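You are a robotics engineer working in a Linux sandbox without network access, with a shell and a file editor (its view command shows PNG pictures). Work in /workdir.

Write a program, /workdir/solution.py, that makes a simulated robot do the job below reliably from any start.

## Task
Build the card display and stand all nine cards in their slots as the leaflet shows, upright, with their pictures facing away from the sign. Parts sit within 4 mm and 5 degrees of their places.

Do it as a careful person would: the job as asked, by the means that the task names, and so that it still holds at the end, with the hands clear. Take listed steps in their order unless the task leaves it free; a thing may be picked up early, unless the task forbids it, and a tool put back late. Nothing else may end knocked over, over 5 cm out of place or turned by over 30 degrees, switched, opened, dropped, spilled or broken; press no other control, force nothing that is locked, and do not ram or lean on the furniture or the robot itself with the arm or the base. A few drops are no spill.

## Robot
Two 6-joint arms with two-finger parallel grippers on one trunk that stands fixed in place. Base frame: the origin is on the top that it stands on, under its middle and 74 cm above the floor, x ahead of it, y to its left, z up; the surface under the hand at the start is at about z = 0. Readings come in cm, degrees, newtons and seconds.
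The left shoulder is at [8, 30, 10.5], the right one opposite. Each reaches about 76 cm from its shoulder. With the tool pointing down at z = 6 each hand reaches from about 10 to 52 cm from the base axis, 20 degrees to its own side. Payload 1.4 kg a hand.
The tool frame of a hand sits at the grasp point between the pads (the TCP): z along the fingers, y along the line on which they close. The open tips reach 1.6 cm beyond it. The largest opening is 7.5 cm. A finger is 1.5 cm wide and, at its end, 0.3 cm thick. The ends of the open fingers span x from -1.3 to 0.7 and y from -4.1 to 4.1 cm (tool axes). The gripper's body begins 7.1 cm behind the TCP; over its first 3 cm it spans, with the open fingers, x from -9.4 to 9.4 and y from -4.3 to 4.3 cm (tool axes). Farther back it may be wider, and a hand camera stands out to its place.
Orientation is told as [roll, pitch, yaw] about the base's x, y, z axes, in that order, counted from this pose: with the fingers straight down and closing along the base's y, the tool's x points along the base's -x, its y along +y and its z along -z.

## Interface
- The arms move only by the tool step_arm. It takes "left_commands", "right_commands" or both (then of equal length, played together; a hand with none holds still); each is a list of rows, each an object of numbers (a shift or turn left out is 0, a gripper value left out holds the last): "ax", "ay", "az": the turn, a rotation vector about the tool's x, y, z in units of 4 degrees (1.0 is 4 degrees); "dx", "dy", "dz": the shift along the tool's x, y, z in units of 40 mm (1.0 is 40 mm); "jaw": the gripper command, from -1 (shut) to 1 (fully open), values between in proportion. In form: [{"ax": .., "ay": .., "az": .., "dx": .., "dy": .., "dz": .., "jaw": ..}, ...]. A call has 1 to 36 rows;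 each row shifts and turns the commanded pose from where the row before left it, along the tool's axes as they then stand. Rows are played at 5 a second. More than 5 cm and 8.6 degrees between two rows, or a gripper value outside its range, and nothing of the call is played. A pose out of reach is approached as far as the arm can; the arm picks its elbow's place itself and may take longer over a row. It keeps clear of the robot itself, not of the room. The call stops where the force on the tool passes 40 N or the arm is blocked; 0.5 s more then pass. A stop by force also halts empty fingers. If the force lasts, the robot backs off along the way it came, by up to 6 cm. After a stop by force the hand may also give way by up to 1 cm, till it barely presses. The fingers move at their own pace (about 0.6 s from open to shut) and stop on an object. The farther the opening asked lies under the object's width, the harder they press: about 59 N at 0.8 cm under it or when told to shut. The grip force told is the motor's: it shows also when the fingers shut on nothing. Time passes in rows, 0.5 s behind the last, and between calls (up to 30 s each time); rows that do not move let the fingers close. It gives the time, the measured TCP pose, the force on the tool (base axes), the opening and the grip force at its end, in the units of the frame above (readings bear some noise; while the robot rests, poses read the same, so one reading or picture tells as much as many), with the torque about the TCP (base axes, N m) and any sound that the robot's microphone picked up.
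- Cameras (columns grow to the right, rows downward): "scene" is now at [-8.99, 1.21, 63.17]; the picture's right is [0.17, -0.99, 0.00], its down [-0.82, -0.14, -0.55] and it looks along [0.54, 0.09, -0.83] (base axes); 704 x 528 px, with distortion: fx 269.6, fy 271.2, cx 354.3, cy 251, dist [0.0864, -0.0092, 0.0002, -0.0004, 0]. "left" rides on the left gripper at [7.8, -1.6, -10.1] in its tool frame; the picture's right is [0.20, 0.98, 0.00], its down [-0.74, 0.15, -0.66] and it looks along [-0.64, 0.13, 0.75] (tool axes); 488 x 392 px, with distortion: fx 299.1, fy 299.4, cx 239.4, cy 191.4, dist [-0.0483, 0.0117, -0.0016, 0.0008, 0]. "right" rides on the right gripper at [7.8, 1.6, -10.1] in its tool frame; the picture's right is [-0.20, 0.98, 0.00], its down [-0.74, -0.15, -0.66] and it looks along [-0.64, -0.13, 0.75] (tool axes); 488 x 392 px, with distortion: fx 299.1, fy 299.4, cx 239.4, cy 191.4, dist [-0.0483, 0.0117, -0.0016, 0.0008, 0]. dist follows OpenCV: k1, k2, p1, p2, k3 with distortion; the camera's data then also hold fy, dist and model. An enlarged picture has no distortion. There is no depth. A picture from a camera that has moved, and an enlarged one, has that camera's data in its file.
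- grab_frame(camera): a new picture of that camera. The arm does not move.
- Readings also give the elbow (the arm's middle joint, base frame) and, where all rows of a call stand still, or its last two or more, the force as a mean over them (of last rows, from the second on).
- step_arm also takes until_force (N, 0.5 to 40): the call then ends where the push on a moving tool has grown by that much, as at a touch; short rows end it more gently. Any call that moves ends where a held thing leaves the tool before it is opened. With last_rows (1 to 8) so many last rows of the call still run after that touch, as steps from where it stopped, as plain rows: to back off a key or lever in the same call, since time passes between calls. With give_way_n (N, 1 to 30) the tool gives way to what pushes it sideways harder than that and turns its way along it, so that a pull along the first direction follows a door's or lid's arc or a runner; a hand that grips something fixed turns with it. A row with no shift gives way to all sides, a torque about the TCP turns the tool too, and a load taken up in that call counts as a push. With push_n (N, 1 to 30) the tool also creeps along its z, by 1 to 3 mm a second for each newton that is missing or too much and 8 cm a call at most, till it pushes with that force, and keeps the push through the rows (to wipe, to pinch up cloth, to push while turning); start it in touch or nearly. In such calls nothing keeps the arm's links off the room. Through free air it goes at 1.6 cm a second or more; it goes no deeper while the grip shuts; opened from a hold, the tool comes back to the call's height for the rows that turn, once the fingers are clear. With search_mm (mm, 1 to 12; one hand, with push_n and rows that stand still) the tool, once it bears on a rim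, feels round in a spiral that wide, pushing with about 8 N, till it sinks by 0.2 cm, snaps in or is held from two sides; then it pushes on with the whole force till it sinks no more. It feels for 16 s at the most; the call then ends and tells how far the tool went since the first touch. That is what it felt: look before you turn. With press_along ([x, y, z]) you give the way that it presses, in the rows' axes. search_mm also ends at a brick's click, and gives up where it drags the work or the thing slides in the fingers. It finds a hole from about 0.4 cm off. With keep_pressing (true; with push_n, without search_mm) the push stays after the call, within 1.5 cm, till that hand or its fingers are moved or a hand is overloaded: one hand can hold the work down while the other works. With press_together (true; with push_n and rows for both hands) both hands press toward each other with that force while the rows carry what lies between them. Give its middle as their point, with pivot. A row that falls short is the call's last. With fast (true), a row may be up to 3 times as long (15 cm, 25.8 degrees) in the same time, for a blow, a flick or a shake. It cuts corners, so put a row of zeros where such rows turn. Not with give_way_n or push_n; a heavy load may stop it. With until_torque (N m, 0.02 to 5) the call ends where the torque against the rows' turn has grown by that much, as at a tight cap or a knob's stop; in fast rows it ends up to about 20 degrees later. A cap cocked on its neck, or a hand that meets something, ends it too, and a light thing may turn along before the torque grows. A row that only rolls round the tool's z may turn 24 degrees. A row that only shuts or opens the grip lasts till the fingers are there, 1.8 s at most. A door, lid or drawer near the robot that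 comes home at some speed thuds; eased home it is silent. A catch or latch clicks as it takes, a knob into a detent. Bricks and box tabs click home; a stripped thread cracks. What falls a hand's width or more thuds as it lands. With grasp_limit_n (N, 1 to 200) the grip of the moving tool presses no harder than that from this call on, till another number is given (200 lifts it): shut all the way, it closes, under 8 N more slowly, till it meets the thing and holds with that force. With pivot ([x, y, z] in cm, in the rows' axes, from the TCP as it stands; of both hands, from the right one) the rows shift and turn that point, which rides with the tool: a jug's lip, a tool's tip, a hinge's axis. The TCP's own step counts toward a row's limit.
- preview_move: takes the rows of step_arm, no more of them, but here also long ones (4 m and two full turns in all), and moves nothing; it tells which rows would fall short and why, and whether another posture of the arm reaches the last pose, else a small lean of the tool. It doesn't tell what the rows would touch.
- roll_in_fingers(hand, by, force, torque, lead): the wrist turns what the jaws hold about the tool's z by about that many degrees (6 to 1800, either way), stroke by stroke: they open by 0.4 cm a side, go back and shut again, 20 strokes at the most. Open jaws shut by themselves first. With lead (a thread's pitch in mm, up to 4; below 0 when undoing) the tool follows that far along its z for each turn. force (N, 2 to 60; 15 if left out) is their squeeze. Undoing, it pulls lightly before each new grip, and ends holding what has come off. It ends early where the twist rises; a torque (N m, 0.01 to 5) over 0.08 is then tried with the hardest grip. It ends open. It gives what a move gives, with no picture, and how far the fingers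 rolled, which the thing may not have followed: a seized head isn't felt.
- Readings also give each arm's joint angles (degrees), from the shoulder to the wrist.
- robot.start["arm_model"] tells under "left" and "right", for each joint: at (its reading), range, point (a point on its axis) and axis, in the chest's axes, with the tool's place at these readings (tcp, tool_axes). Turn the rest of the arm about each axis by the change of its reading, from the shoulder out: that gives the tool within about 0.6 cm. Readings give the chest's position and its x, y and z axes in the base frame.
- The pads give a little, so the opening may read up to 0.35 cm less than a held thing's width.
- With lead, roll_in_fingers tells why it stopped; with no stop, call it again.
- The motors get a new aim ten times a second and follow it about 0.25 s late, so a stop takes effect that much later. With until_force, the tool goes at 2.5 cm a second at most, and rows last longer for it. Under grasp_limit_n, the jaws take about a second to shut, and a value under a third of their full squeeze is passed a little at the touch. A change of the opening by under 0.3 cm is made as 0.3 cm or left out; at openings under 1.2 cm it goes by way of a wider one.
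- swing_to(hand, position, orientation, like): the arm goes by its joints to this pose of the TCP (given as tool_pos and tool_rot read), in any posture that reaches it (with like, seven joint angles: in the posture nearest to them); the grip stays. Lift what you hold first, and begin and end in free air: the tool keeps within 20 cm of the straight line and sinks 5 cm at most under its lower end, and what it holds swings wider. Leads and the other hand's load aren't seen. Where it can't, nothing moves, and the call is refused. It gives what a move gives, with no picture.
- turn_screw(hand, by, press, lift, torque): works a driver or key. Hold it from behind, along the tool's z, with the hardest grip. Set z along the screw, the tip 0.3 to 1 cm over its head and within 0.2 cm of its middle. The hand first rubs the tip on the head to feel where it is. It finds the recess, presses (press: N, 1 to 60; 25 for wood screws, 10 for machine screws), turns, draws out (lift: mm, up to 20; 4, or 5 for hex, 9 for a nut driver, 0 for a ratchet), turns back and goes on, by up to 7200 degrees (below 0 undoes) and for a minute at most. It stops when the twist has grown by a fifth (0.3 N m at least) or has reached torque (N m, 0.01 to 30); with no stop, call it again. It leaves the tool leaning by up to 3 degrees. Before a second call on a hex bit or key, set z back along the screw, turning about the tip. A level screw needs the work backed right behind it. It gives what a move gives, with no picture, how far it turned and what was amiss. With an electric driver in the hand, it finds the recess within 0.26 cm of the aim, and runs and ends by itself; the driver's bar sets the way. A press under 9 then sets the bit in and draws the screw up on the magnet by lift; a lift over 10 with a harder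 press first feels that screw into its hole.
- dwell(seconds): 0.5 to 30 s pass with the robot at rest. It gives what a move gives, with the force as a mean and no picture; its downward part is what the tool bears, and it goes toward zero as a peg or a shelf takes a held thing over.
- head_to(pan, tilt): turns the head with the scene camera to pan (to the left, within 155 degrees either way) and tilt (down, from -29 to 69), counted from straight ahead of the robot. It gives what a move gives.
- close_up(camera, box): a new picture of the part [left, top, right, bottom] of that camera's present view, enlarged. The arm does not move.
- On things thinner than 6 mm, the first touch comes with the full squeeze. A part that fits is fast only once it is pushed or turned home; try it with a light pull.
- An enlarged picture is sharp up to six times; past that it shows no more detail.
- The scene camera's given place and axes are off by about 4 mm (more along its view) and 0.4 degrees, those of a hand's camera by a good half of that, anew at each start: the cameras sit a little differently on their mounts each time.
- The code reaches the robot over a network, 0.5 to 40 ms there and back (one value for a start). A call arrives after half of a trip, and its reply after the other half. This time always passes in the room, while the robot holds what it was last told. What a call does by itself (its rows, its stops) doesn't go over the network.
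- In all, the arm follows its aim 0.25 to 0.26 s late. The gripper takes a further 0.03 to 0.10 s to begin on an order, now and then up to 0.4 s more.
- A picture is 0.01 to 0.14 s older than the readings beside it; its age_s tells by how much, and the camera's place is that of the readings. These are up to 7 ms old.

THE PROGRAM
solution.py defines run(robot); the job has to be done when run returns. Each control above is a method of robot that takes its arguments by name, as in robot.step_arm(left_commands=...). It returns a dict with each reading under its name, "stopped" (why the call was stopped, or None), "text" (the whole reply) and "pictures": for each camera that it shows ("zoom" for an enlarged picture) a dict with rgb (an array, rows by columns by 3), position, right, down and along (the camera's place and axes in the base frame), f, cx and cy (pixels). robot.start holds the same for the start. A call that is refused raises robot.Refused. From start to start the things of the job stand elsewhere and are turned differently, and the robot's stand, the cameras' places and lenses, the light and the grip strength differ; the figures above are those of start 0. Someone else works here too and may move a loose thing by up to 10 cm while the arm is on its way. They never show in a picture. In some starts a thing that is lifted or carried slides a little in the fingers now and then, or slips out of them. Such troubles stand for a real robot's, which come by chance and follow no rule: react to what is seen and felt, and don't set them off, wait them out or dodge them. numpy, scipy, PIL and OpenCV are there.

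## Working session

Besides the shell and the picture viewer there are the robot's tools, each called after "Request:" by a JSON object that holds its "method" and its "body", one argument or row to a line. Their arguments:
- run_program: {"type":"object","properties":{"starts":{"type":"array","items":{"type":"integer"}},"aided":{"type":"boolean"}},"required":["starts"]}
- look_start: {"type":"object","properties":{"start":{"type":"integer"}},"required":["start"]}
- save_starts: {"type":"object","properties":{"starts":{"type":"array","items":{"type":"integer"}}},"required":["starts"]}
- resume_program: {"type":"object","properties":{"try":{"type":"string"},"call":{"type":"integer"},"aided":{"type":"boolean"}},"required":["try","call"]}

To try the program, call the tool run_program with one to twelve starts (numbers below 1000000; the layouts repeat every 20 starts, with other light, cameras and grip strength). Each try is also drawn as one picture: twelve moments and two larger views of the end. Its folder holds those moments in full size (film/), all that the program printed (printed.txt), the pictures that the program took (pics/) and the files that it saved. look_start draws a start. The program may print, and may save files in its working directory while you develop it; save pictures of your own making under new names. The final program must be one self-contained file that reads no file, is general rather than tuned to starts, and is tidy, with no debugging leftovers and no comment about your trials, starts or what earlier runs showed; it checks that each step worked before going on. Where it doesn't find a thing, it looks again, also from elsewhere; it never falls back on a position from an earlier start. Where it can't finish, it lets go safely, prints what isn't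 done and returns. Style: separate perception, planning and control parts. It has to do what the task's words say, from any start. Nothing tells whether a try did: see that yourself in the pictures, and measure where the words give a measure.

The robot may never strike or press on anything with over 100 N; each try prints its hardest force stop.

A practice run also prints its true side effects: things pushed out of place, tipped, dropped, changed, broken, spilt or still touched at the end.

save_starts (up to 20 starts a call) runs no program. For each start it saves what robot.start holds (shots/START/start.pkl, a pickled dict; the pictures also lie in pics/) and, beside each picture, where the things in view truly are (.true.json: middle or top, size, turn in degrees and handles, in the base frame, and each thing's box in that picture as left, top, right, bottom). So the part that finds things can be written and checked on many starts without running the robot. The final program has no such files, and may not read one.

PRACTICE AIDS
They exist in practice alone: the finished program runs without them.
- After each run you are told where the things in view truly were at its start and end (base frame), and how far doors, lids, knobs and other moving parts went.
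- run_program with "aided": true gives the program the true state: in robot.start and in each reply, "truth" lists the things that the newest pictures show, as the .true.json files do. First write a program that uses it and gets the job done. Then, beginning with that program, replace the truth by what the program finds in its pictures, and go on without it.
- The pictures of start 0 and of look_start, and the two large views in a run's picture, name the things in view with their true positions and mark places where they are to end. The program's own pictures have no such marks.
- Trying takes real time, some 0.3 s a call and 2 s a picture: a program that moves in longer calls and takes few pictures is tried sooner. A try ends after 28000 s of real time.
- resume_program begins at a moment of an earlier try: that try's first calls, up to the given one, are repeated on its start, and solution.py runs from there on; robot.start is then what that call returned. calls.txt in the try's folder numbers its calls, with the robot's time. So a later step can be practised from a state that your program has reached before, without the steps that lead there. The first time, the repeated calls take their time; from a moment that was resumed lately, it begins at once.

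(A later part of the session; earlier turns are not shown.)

```bash
cd /workdir; wc -l src/*; cat src/00_head* src/10_geometry* src/20_kit* src/30_kin*
```

```text
    22 src/00_head.py
    65 src/10_geometry.py
   285 src/20_kit.py
   133 src/30_kinematics.py
   637 src/40_perception.py
   488 src/50_planning.py
   127 src/55_sliding.py
   179 src/60_control.py
   193 src/70_task.py
   267 src/75_hands.py
   105 src/80_job.py
  2501 total
"""Build the card display and stand the nine cards in it.

The program has these parts, in this order:
  geometry    rigid motions
  kit         the shapes of the parts, and the leaflet's plan
  kinematics  the arms and the room that they take
  perception  a filter that fits the shapes to the edges in the hand cameras' pictures,
              and so learns both where the parts are and how the arms' readings err
  planning    grasps, viewpoints and paths that keep clear of everything
  control     joint moves that make up for the joints' friction
  task        the steps of the leaflet, each checked before the next

Lengths are in cm. Joint angles are in degrees, other angles in radians.
"""
import itertools

import cv2
import numpy as np
from scipy import ndimage
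from scipy.spatial import ConvexHull
from scipy.spatial.transform import Rotation


# ======================================================================================
# Geometry
# ======================================================================================

DEG = np.pi / 180
X, Y, Z = np.eye(3)


def unit(v):
    return v / np.maximum(np.linalg.norm(v, axis=-1, keepdims=True), 1e-12)


def pose(position=(0, 0, 0), turn=(0, 0, 0)):
    """The 4x4 pose with this position and rotation vector; either may be a stack."""
    position, turn = np.broadcast_arrays(np.asarray(position, float), np.asarray(turn, float))
    result = np.zeros(position.shape[:-1] + (4, 4))
    rotations = Rotation.from_rotvec(turn.reshape(-1, 3).copy()).as_matrix()
    result[..., :3, :3] = rotations.reshape(turn.shape + (3,))
    result[..., :3, 3] = position
    result[..., 3, 3] = 1
    return result


def from_axes(x, y, z, position):
    columns = np.stack(np.broadcast_arrays(x, y, z, position), -1)
    result = np.zeros(columns.shape[:-2] + (4, 4))
    result[..., :3, :] = columns
    result[..., 3, 3] = 1
    return result


def inverse(p):
    return np.linalg.inv(p)


def transform(p, points):
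    """Points (n, 3) moved by a pose or by each of a stack of poses."""
    return points @ np.swapaxes(p[..., :3, :3], -1, -2) + p[..., None, :3, 3]


def turn_of(p):
    return Rotation.from_matrix(p[..., :3, :3]).as_rotvec()


def yaw_of(p):
    return np.arctan2(p[1, 0], p[0, 0])


def shifted(p, shift):
    """The pose moved along the world's axes."""
    return pose(shift) @ p


def adjoint(p):
    """Takes a twist (turn, shift) from the frame of p to the frame that p is given in."""
    result = np.zeros((6, 6))
    result[:3, :3] = result[3:, 3:] = p[:3, :3]
    result[3:, :3] = np.cross(p[:3, 3], p[:3, :3].T).T
    return result


def line(a, b, count):
    return np.linspace(np.asarray(a, float), np.asarray(b, float), count)


# ======================================================================================
# The kit
# ======================================================================================
# Every part's frame is at the middle of its underside, x across the display, y towards its
# back, z up. Pictures and lettering face -y.

COLOURS = {"wood": (215, 175, 120), "cream": (205, 198, 180), "sign": (165, 45, 45), "mat": (70, 110, 70),
           "tray": (200, 195, 185), "paper": (205, 198, 185), "ink": (125, 60, 55),
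           "red": (150, 30, 35), "blue": (50, 75, 140), "yellow": (190, 155, 45),
           "green": (35, 100, 55), "pink": (205, 130, 140), "purple": (80, 45, 110), "orange": (200, 100, 30),
           "teal": (30, 110, 110), "black": (30, 28, 28)}
PAINTS = list(COLOURS)


def frame_points(half):
    """Points along the edges of a box."""
    grid = np.array(list(itertools.product(*(np.linspace(-h, h, 2 + int(h / 0.9)) for h in half))))
    return grid[np.isclose(np.abs(grid), half).sum(1) >= 2]


class Shape:
    """Boxes that hide and obstruct, edges to fit to pictures, coloured spots to search for, and grips."""

    def __init__(self, paint, symmetry=1, weight=0.0, middle=(0, 0, 0)):
        self.paint, self.weight, self.middle = paint, weight, np.array(middle, float)
        self.grips, self.widths, self.long_axis = np.zeros((0, 4, 4)), np.zeros(0), X
        self.turns = pose(turn=np.outer(np.arange(symmetry) * 2 * np.pi / symmetry, Z))
        self.boxes, self.halves, self.edges, self.tubes, self.spots = [], [], [], [], []

    def block(self, low, high, frame=np.eye(4)):
        self.boxes.append(frame @ pose(np.add(low, high) / 2))
        self.halves.append(np.subtract(high, low) / 2)

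    def holds(self, points, closing, thickness):
        """Tool poses that pinch the part at these points, leaning every way in its plane."""
        leans = np.arange(0, 360, 6)[:, None] * DEG
        first = Z if abs(closing[2]) < 0.5 else Y
        z = np.sin(leans) * np.cross(closing, first) - np.cos(leans) * first
        flips = (1, -1) if len(self.turns) <= 2 else (1,)
        grips = np.concatenate([from_axes(np.cross(flip * closing, z), flip * closing, z, point)
                                for point in np.array(points, float) for flip in flips])
        self.grips = np.concatenate([self.grips, grips])
        self.widths = np.r_[self.widths, np.full(len(grips), thickness)]

    def edge(self, a, b, face, other_face, paint=None, hole=False, weight=1.0):
        self.edges.append(np.r_[a, b, face, other_face, PAINTS.index(paint or self.paint), hole, weight])

    def prism(self, outline, depth, paint=None):
        """The edges of an outline, anticlockwise about depth, that is drawn out along depth."""
        outline, depth = np.array(outline, float), np.array(depth, float)
        along = unit(np.roll(outline, -1, 0) - outline)
        axis = unit(depth)
        faces = np.cross(along, axis)
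        for k, (a, b) in enumerate(zip(outline, np.roll(outline, -1, 0))):
            for offset, cap in ((0, -axis), (depth, axis)):
                self.edge(a + offset, b + offset, cap, faces[k], paint)
            if np.cross(along[k - 1], along[k]) @ axis > 0.05:
                self.edge(a, a + depth, faces[k - 1], faces[k], paint)

    def cuboid(self, low, high, paint=None):
        (x0, y0, z0), (x1, y1, z1) = low, high
        self.block(low, high)
        self.prism([(x0, y0, z0), (x1, y0, z0), (x1, y1, z0), (x0, y1, z0)], (0, 0, z1 - z0), paint)

    def dish(self, low, high, rim):
        (x0, y0), (x1, y1) = low, high
        self.block((x0, y0, 0), (x1, y1, TRAY_FLOOR))
        for a, b in (((x0, y0), (x0 + 0.4, y1)), ((x1 - 0.4, y0), (x1, y1)),
                     ((x0, y0), (x1, y0 + 0.4)), ((x0, y1 - 0.4), (x1, y1))):
            self.block((*a, 0), (*b, rim))

    def hole(self, x, y, z, length, width):
        corners = np.array([(-1, -1), (1, -1), (1, 1), (-1, 1)]) * (length / 2, width / 2) + (x, y)
        for a, b in zip(corners, np.roll(corners, -1, 0)):
            self.edge((*a, z), (*b, z), Z, np.cross(Z, unit(np.r_[b - a, 0])), hole=True)

    def drawing(self, outline, face, paint):
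        """An outline on a face, with this paint on its left as it is seen."""
        for a, b in zip(outline, np.roll(outline, -1, 0)):
            self.edge(0.96 * a + 0.04 * b, 0.04 * a + 0.96 * b, face, np.cross(unit(b - a), face), paint, hole=2)

    def cylinder(self, x, y, bottom, top, radius, rim=True):
        self.block((x - radius * 0.85, y - radius * 0.85, bottom), (x + radius * 0.85, y + radius * 0.85, top))
        self.tubes.append((x, y, bottom, top, radius, radius))
        if rim:
            self.ring(x, y, top, radius, Z)

    def ring(self, x, y, z, radius, face, hole=False):
        angles = np.linspace(0, 2 * np.pi, 13)
        spokes = np.c_[np.cos(angles), np.sin(angles), 0 * angles] * radius * 1.03
        for a, b in zip(spokes, spokes[1:]):
            self.edge(a + (x, y, z), b + (x, y, z), face, unit(a + b) * (-1 if hole else 1), hole=hole, weight=0.7)

    def patch(self, a, b, count, paint=None, weight=1.0):
        """Spots that have this paint or, with a weight below zero, any other."""
        self.spots += [np.r_[p, PAINTS.index(paint or self.paint), weight] for p in line(a, b, count)]

    def surround(self, x, y, z, weight):
        corners = [(-x, -y, z), (x, -y, z), (x, y, z), (-x, y, z), (-x, -y, z)]
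        for a, b in zip(corners, corners[1:]):
            self.patch(a, b, 6, weight=-weight)

    def done(self):
        self.boxes, self.halves = np.array(self.boxes), np.array(self.halves)
        self.skin = np.concatenate([transform(box, frame_points(half)) for box, half in zip(self.boxes, self.halves)])
        self.skin = self.skin[np.unique(np.floor(self.skin / 1.3), axis=0, return_index=True)[1]]
        self.edges = np.array(self.edges).reshape(-1, 15)
        self.spots = np.array(self.spots).reshape(-1, 5)
        return self


BASE_TOP, SLOT_FLOOR, SLOT_X, SLOT_Y = 2.0, 0.6, 12.0, -1.72
SOCKET_X, SOCKET_Y, SOCKET_TOP, SOCKET_FLOOR = 8.5, 7.6, 5.0, 2.2
STEP_RUN, STEP_TOPS, TAB_HEIGHT, TAB_TIP = 4.5, (3.4, 6.4, 9.4), 1.4, 0.6
SHELF_HEIGHT, CARD_PITCH, CARD_DEPTH = 1.6, 7.3, 1.2
POST_LENGTH, POST_TIP, SIGN_DEPTH = 20.0, 1.0, 2.5
CARD_WIDTH, CARD_THICKNESS, CARD_HEIGHT = 6.4, 0.24, 8.5
TRAY_FLOOR = 0.5


def base_shape():
    shape = Shape("wood")
    shape.cuboid((-14, -10, 0), (14, 10, BASE_TOP))
    for side in (-1, 1):
        shape.hole(side * SLOT_X, SLOT_Y, BASE_TOP, 0.96, 13.56)
        shape.cylinder(side * SOCKET_X, SOCKET_Y, BASE_TOP, SOCKET_TOP, 1.2)
        shape.ring(side * SOCKET_X, SOCKET_Y, SOCKET_TOP, 0.78, Z, hole=True)
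    for y in (-9, -3, 3, 9):
        shape.patch((-13, y, BASE_TOP), (13, y, BASE_TOP), 8)
    shape.surround(16.5, 12.5, BASE_TOP, 0.8)
    return shape.done()


def side_shape():
    shape = Shape("wood", 1, 0.55, (0, 1.4, 3.9))
    outline = [(6.55, 0), (6.75, 0.2), (6.75, STEP_TOPS[2])]
    for step in (2, 1, 0):
        y, z = (step - 1) * STEP_RUN, STEP_TOPS[step]
        shape.block((-0.45, y - STEP_RUN / 2, 0), (0.45, y + STEP_RUN / 2, z))
        shape.block((-0.45, y - 0.7, z), (0.45, y + 0.7, z + TAB_HEIGHT))
        shape.block((-0.25, y - 0.45, z + TAB_HEIGHT), (0.25, y + 0.45, z + TAB_HEIGHT + TAB_TIP))
        outline += [(y + 0.7, z), (y + 0.7, z + TAB_HEIGHT), (y - 0.7, z + TAB_HEIGHT), (y - 0.7, z),
                    (y - STEP_RUN / 2, z), (y - STEP_RUN / 2, STEP_TOPS[step - 1] if step else 0.2)]
        shape.patch((0, y - 1.5, z), (0, y + 1.5, z), 3)
    shape.prism([(-0.45, y, z) for y, z in outline + [(-6.55, 0)]], (0.9, 0, 0))
    lengths = np.array([edge[3:6] - edge[:3] for edge in shape.edges])
    under_tip = np.array([np.isclose(edge[2], np.add(STEP_TOPS, TAB_HEIGHT)).any() for edge in shape.edges])
    for edge, faint in zip(shape.edges, under_tip & (lengths[:, 2] == 0)):
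        edge[14] = 0.0 if faint else 1.0
    shape.holds([(0, y, z) for y, z in ((-5.5, 2.6), (-3.5, 2.6), (-1, 5.3), (1, 5.3), (3.5, 5), (5.5, 5), (3.5, 8.3),
                                        (5.5, 8.3), (0, 1.2), (5.5, 1.2))], X, 0.9)
    return shape.done()


def shelf_shape():
    shape = Shape("cream", 2, 0.9, (0, 0, 0.8))
    shape.cuboid((-13.5, -1.8, 0), (13.5, 1.8, SHELF_HEIGHT))
    for x in (-SLOT_X, SLOT_X):
        shape.hole(x, 0, SHELF_HEIGHT, 1.05, 1.55)
    for x in (-CARD_PITCH, 0, CARD_PITCH):
        shape.hole(x, 0, SHELF_HEIGHT, 6.6, 0.55)
    for y in (-1.2, 1.2):
        shape.patch((-13, y, SHELF_HEIGHT), (13, y, SHELF_HEIGHT), 12)
    shape.holds(list(itertools.product((-12.5, -10, -7, -3.5, 0), [0], (0.8, 1.5, 1.95, 2.25))), Y, 3.6)
    return shape.done()


def post_shape():
    shape = Shape("wood", 24, 0.14, (0, 0, 10))
    shape.cylinder(0, 0, 0, POST_LENGTH - POST_TIP, 0.6, rim=False)
    shape.block((-0.4, -0.4, POST_LENGTH - POST_TIP), (0.4, 0.4, POST_LENGTH))
    shape.tubes.append((0, 0, POST_LENGTH - POST_TIP, POST_LENGTH, 0.6, 0.3))
    shape.ring(0, 0, POST_LENGTH, 0.3, Z)
    shape.ring(0, 0, 0.03, 0.56, -Z)
    shape.patch((0, 0, 4), (0, 0, 19), 8)
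    shape.holds([(0, 0, z) for z in (3, 6, 9, 12, 15, 17.5)], Y, 1.2)
    return shape.done()


def sign_shape():
    shape = Shape("sign", 1, 1.2, (0, 0, 2.25))
    shape.cuboid((-10.5, -1.1, 0), (10.5, 1.1, 4.5))
    for y in (-0.6, 0.6):
        shape.patch((-10, y, 4.5), (10, y, 4.5), 12)
    shape.holds(list(itertools.product((-9, -6, -3, 0, 3, 6, 9), [0], (2.2, 3.7))), Y, 2.2)
    return shape.done()


def card_shape(paint):
    shape = Shape(paint, 1, 0.09, (0, 0, CARD_HEIGHT / 2))
    x, y = CARD_WIDTH / 2, CARD_THICKNESS / 2
    shape.cuboid((-x, -y, 0), (x, y, CARD_HEIGHT))
    shape.drawing(np.array([(-2.32, -y, 2.6), (-2.32, -y, 7.6), (2.32, -y, 7.6), (2.32, -y, 2.6)]), -Y, paint)
    shape.patch((-2.8, 0, 8.1), (2.8, 0, 8.1), 5)
    for side in (-2.8, 2.8):
        shape.patch((side, 0, 5), (side, 0, 7), 2)
    shape.holds(list(itertools.product((-2.4, -1.2, 0, 1.2, 2.4), [0], (7.3, 8.3)))
                + list(itertools.product((-2.4, 2.4), [0], (1, 3.5, 5.7))), Y, CARD_THICKNESS)
    return shape.done()


# Where the white tray's holders are.
CARD_HOLDERS = [(0, y) for y in (-5.4, 0, 5.4, 10.8)] + [(-8.82, y) for y in (-8.1, -2.7, 2.7, 8.1, 13.5)]
PACKED_CARDS = ["pink", "red", "teal", "yellow", "green", "purple", "blue", "orange", "black"]
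SIDE_HOLDERS = [(6.6, -3.5), (10.6, -3.5)]
POST_HOLDERS = [(6.14, 14.3), (10.36, 9.71)]
CARD_HOLDER_FLOOR, HOLDER_TOP, POST_HOLDER_TOP = 0.7, 1.85, 3.25

# Where the parts lie on the green tray.
SHELF_PLACES, SIGN_PLACE = (-6.6, 0, 6.6), -12.6

# The leaflet: the rows from the front, each from the left as seen from the front.
LEAFLET = [["red", "blue", "yellow"], ["green", "pink", "purple"], ["orange", "teal", "black"]]


def white_tray_shape():
    shape = Shape("tray")
    shape.dish((-13.4, -12.8), (13.6, 18.1), 1.5)
    for x, y in CARD_HOLDERS:
        shape.cuboid((x - 3.7, y - 0.78, TRAY_FLOOR), (x + 3.7, y + 0.78, HOLDER_TOP), "wood")
    for x, y in SIDE_HOLDERS:
        shape.block((x - 1.1, y - 5.0, TRAY_FLOOR), (x + 1.1, y + 5.0, HOLDER_TOP))
    for x, y in POST_HOLDERS:
        shape.block((x - 1.1, y - 1.1, TRAY_FLOOR), (x + 1.1, y + 1.1, POST_HOLDER_TOP))
    return shape.done()


def green_tray_shape():
    shape = Shape("mat")
    shape.dish((-15.4, -16.1), (15.4, 10.6), 1.2)
    for y in (-15, -9.9, -3.3, 3.3, 9.4):
        shape.patch((-14, y, TRAY_FLOOR), (14, y, TRAY_FLOOR), 8)
    return shape.done()


def leaflet_shape():
    """The leaflet is only in the way; it is known by the red signs and wooden bases drawn on it."""
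    shape = Shape("paper")
    lean = pose(turn=-30 * DEG * X)
    shape.block((-21, 0, 0), (21, 0.1, 29.7), lean)
    shape.block((-21, 1, 0), (21, 20, 0.2))
    shape.block((-6, 10, 0), (6, 17, 14))
    shape.prism(transform(lean, np.array([(-21, 0, 0), (-21, 0, 29.7), (21, 0, 29.7), (21, 0, 0)])), 0.1 * lean[:3, 1])
    for paint, x, z, half in (("ink", -14.4, 9.1, 2.2), ("ink", 5.7, 10.15, 2.2), ("ink", 15.2, 8.7, 3.0),
                              ("wood", -15.3, 18.4, 3.0), ("wood", 5, 3.7, 2.5), ("wood", 15.2, 3.5, 3.5)):
        for rise, weight in ((0, 1.0), (3.0 if z > 5 else -2.6, -0.8)):
            shape.patch(*transform(lean, np.array([(x - half, 0, z + rise), (x + half, 0, z + rise)])), 4, paint, weight)
    for paint, outline in (("ink", [(-17.1, 8.75), (-11.8, 8.35), (-11.7, 9.55), (-17.0, 9.95)]),
                           ("ink", [(2.85, 9.75), (8.5, 9.3), (8.6, 10.65), (2.9, 11.1)]),
                           ("wood", [(10.65, 3.2), (19.7, 3.2), (19.7, 9.45), (10.65, 9.45)])):
        shape.drawing(transform(lean, np.array([(x, 0, z) for x, z in outline])), -lean[:3, 1], paint)
    return shape.done()


# How far a part may be off, in degrees about and cm along its axes, and still find its way in.
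LEEWAY = {"side": (2.0, 2.0, 1.6, 0.2, 0.2, 0.35), "shelf": (3.0, 1.4, 1.2, 0.25, 0.25, 0.35),
          "post": (1.8, 1.8, 90, 0.2, 0.2, 0.35), "sign": (2.5, 1.6, 1.6, 0.25, 0.25, 0.35),
          "card": (3.0, 3.0, 2.5, 0.1, 0.14, 0.35)}


class Place:
    """Where a part belongs on the base, how deep it goes in, and at which points it meets which other places' parts."""

    def __init__(self, name, kind, position, depth, ends, supports=(None, None)):
        self.name, self.kind, self.local, self.depth = name, kind, pose(position), depth
        self.tolerances = np.multiply(LEEWAY[kind.split()[-1]], [DEG, DEG, DEG, 1, 1, 1])
        self.ends, self.supports = np.array([np.negative(ends), ends], float), supports
        self.part = None
        self.grab = {"shelf": 0.9, "sign": 0.9}.get(kind, 0.4)      # a part that has sunk this far has found its way


def leaflet_steps():
    """The places of the leaflet's steps, in its order."""
    sides = [Place(f"{name} side", "side", (sign * SLOT_X, SLOT_Y, SLOT_FLOOR), BASE_TOP - SLOT_FLOOR, 6.5 * Y)
             for name, sign in (("left", -1), ("right", 1))]
    shelves = [Place(f"{name} shelf", "shelf", (0, SLOT_Y + (row - 1) * STEP_RUN, SLOT_FLOOR + STEP_TOPS[row]),
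                     TAB_HEIGHT + TAB_TIP, SLOT_X * X, sides) for row, name in enumerate(("front", "middle", "back"))]
    posts = [Place(f"{name} post", "post", (sign * SOCKET_X, SOCKET_Y, SOCKET_FLOOR), SOCKET_TOP - SOCKET_FLOOR, 0 * X)
             for name, sign in (("left", -1), ("right", 1))]
    header = [Place("sign", "sign", (0, SOCKET_Y, SOCKET_FLOOR + POST_LENGTH - SIGN_DEPTH), SIGN_DEPTH, SOCKET_X * X, posts)]
    rows = [[Place(f"{paint} card", f"{paint} card", shelf.local[:3, 3] + ((column - 1) * CARD_PITCH, 0, SHELF_HEIGHT - CARD_DEPTH),
                   CARD_DEPTH, CARD_WIDTH / 2 * X, (shelf, shelf)) for column, paint in enumerate(paints)]
            for shelf, paints in zip(shelves, LEAFLET)]
    return [sides] + [[shelf] for shelf in shelves] + [posts, header] + rows

# ======================================================================================
# Kinematics
# ======================================================================================

TOOL_DOWN = np.diag([-1.0, 1.0, -1.0])
MOVING_JOINTS = [0, 1, 3, 4, 5, 6]
SQUARE = np.array([0.0, 0.0, 90.0, 0.0, 90.0, 0.0])   # upper arm upright, tool level
OPEN = 7.5


def read_pose(position, angles):
    result = pose(position)
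    result[:3, :3] = Rotation.from_euler("xyz", angles, degrees=True).as_matrix() @ TOOL_DOWN
    return result


def pose_angles(p):
    return Rotation.from_matrix(p[:3, :3] @ TOOL_DOWN).as_euler("xyz", degrees=True)


class Chain:
    """An arm's links and joints. All methods take stacks."""

    def __init__(self, start, hand):
        model, chest = start["arm_model"][hand], np.array(start["chest position"])
        at = np.array(model["at"])[MOVING_JOINTS]
        self.low, self.high = np.array(model["range"])[MOVING_JOINTS].T
        self.low, self.high = self.low + 0.6, self.high - 0.6
        moved, points, axes = np.eye(4), [], []
        for point, axis, change in zip(np.array(model["point"])[MOVING_JOINTS] + chest,
                                       unit(np.array(model["axis"])[MOVING_JOINTS]), SQUARE - at):
            points.append(transform(moved, point[None])[0])
            axes.append(moved[:3, :3] @ axis)
            moved = moved @ pose(point) @ pose(turn=axis * change * DEG) @ pose(-point)
        tcp = transform(moved, (model["tcp"] + chest)[None])[0]
        wrist = np.array([points[4][0], points[4][1], points[5][2]])
        self.signs = np.sign([axes[0][2], axes[1][1], axes[2][1], axes[3][1], axes[4][2], axes[5][0]])
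        self.foot = np.array([points[0][0], points[0][1], points[1][2]])
        self.shoulder = points[1][0] - points[0][0]
        self.upper_arm = points[2][2] - points[1][2]
        ahead, _, up = points[3] - points[2]
        self.forearm, self.forearm_rise = np.hypot(ahead, up), np.arctan2(up, ahead)
        self.low[2] = self.forearm_rise / DEG + 4
        self.wrist_link = wrist[0] - points[3][0]
        self.tool_ahead, self.tool_below = tcp[0] - wrist[0], wrist[2] - tcp[2]

    def links(self, joints):
        """Frames of the shoulder, elbow, wrist and tool, and the joints' points and axes."""
        a = np.moveaxis((np.asarray(joints, float) - SQUARE) * self.signs * DEG, -1, 0)[..., None]
        out, side = np.cos(a[0]) * X + np.sin(a[0]) * Y, np.cos(a[0]) * Y - np.sin(a[0]) * X
        pitches = np.cumsum(a[1:4], 0)
        ahead, up = np.cos(pitches) * out - np.sin(pitches) * Z, np.sin(pitches) * out + np.cos(pitches) * Z
        shoulder = self.foot + self.shoulder * out
        elbow = shoulder + self.upper_arm * up[0]
        pitch = elbow + self.forearm * (np.cos(self.forearm_rise) * ahead[1] + np.sin(self.forearm_rise) * up[1])
        wrist = pitch + self.wrist_link * ahead[2]
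        z = np.cos(a[4]) * ahead[2] + np.sin(a[4]) * side
        x = -np.cos(a[5]) * up[2] - np.sin(a[5]) * np.cross(z, up[2])
        frames = [from_axes(ahead[k], side, up[k], origin) for k, origin in enumerate((shoulder, elbow, pitch))]
        frames.append(from_axes(x, np.cross(z, x), z, wrist + self.tool_ahead * z + self.tool_below * x))
        points = np.stack(np.broadcast_arrays(self.foot, shoulder, elbow, pitch, wrist, wrist), -2)
        axes = np.stack(np.broadcast_arrays(Z, side, side, side, up[2], z), -2) * self.signs[:, None]
        return frames, points, axes

    def tool(self, joints):
        return self.links(joints)[0][-1]

    def solve(self, tool):
        """Joint angles for a tool pose, elbow up; stretched where it is out of reach."""
        x, z = tool[..., :3, 0], tool[..., :3, 2]
        wrist = tool[..., :3, 3] - self.tool_ahead * z - self.tool_below * x - self.foot
        out = unit(wrist * [1, 1, 0])
        side = np.cross(Z, out)
        sideways = np.sum(z * side, -1)
        ahead = unit(z - sideways[..., None] * side)
        up = np.cross(ahead, side)
        pitch = np.arctan2(-ahead[..., 2], np.sum(ahead * out, -1))
        roll = np.arctan2(-np.sum(x * np.cross(z, up), -1), -np.sum(x * up, -1))
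        reach = wrist - self.wrist_link * ahead
        r, h = np.sum(reach * out, -1) - self.shoulder, reach[..., 2]
        cosine = (r * r + h * h - self.upper_arm ** 2 - self.forearm ** 2) / (2 * self.upper_arm * self.forearm)
        bend = np.arccos(np.clip(cosine, -1, 1))
        lean = np.arctan2(r, h) - np.arctan2(self.forearm * np.sin(bend), self.upper_arm + self.forearm * np.cos(bend))
        elbow = bend + self.forearm_rise - np.pi / 2
        angles = [np.arctan2(out[..., 1], out[..., 0]), lean, elbow, pitch - lean - elbow,
                  np.arcsin(np.clip(sideways, -1, 1)), roll]
        return np.stack(angles, -1) / DEG * self.signs + SQUARE

    def rates(self, joints):
        """The tool's (turn, shift) in the world for one degree of each joint."""
        frames, points, axes = self.links(joints)
        shifts = np.cross(axes, frames[-1][..., None, :3, 3] - points)
        return np.swapaxes(np.concatenate([axes, shifts], -1), -1, -2) * DEG


def balls(a, b, count, radius):
    return np.c_[line(a, b, count), np.full(count, radius)]


FINGER_TIP, FINGER_ROOT = 1.6, -6.6
FINGER_OUTLINE = [(FINGER_TIP, 0.7, -0.7), (0.0, 0.8, -1.8), (-2.0, 0.9, -3.5), (-4.0, 1.0, -5.6),
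                  (-5.4, 1.1, -7.8), (FINGER_ROOT, 1.2, -9.4)]       # z, and x of both edges


def finger_thickness(z):
    return np.interp(z, [FINGER_ROOT, FINGER_TIP], [2.4, 0.3])


def finger_balls(opening):
    rows = []
    heights, fronts, backs = np.array(FINGER_OUTLINE[::-1]).T
    for z in (1.4, 0.7, 0.0, -0.9, -1.9, -3.0, -4.3, -5.8):
        radius = finger_thickness(z) / 2 + 0.05
        front, back = np.interp(z, heights, fronts) - radius, np.interp(z, heights, backs) + radius
        for y in (-opening / 2 - radius, opening / 2 + radius):
            rows.append(balls((front, y, z), (back, y, z), 2 + int((front - back) / 1.9), radius))
    for y in (-opening / 2 - 0.9, opening / 2 + 0.9):
        rows.append(balls((-8.8, y, -7.4), (-7.0, y, -7.6), 2, 1.1))
    return np.vstack(rows)


def link_balls(camera_side):
    """Balls that cover the upper arm, the forearm, the wrist and the gripper's body."""
    camera = (8.8, 1.9 * camera_side, -11.2)
    gripper = [balls((0.2, y, -8.1), (-8.5, y, -8.1), 6, 1.2) for y in (-3.2, 0, 3.2)]
    gripper += [balls((-4.4, 0, -11.5), (-4.4, 0, -18), 3, 3.3), balls((-8.3, 0, -10.6), (-8.3, 0, -10.6), 1, 2.0),
                balls((0, 0.5 * camera_side, -12.5), camera, 5, 0.8), balls(camera, camera, 1, 1.8)]
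    return [balls((0, 0, 5), (0, 0, 26.4), 6, 4.2),
            np.vstack([balls((0, 0, 0), (1, 0, 4), 2, 5.0), balls((6, 0, 6), (24.5, 0, 6), 6, 3.9)]),
            np.vstack([balls((0, 0, 0), (2, 0, 3), 2, 4.3), balls((7, 0, 5.5), (7, 0, 7.5), 2, 4.2)]),
            np.vstack(gripper)]
```

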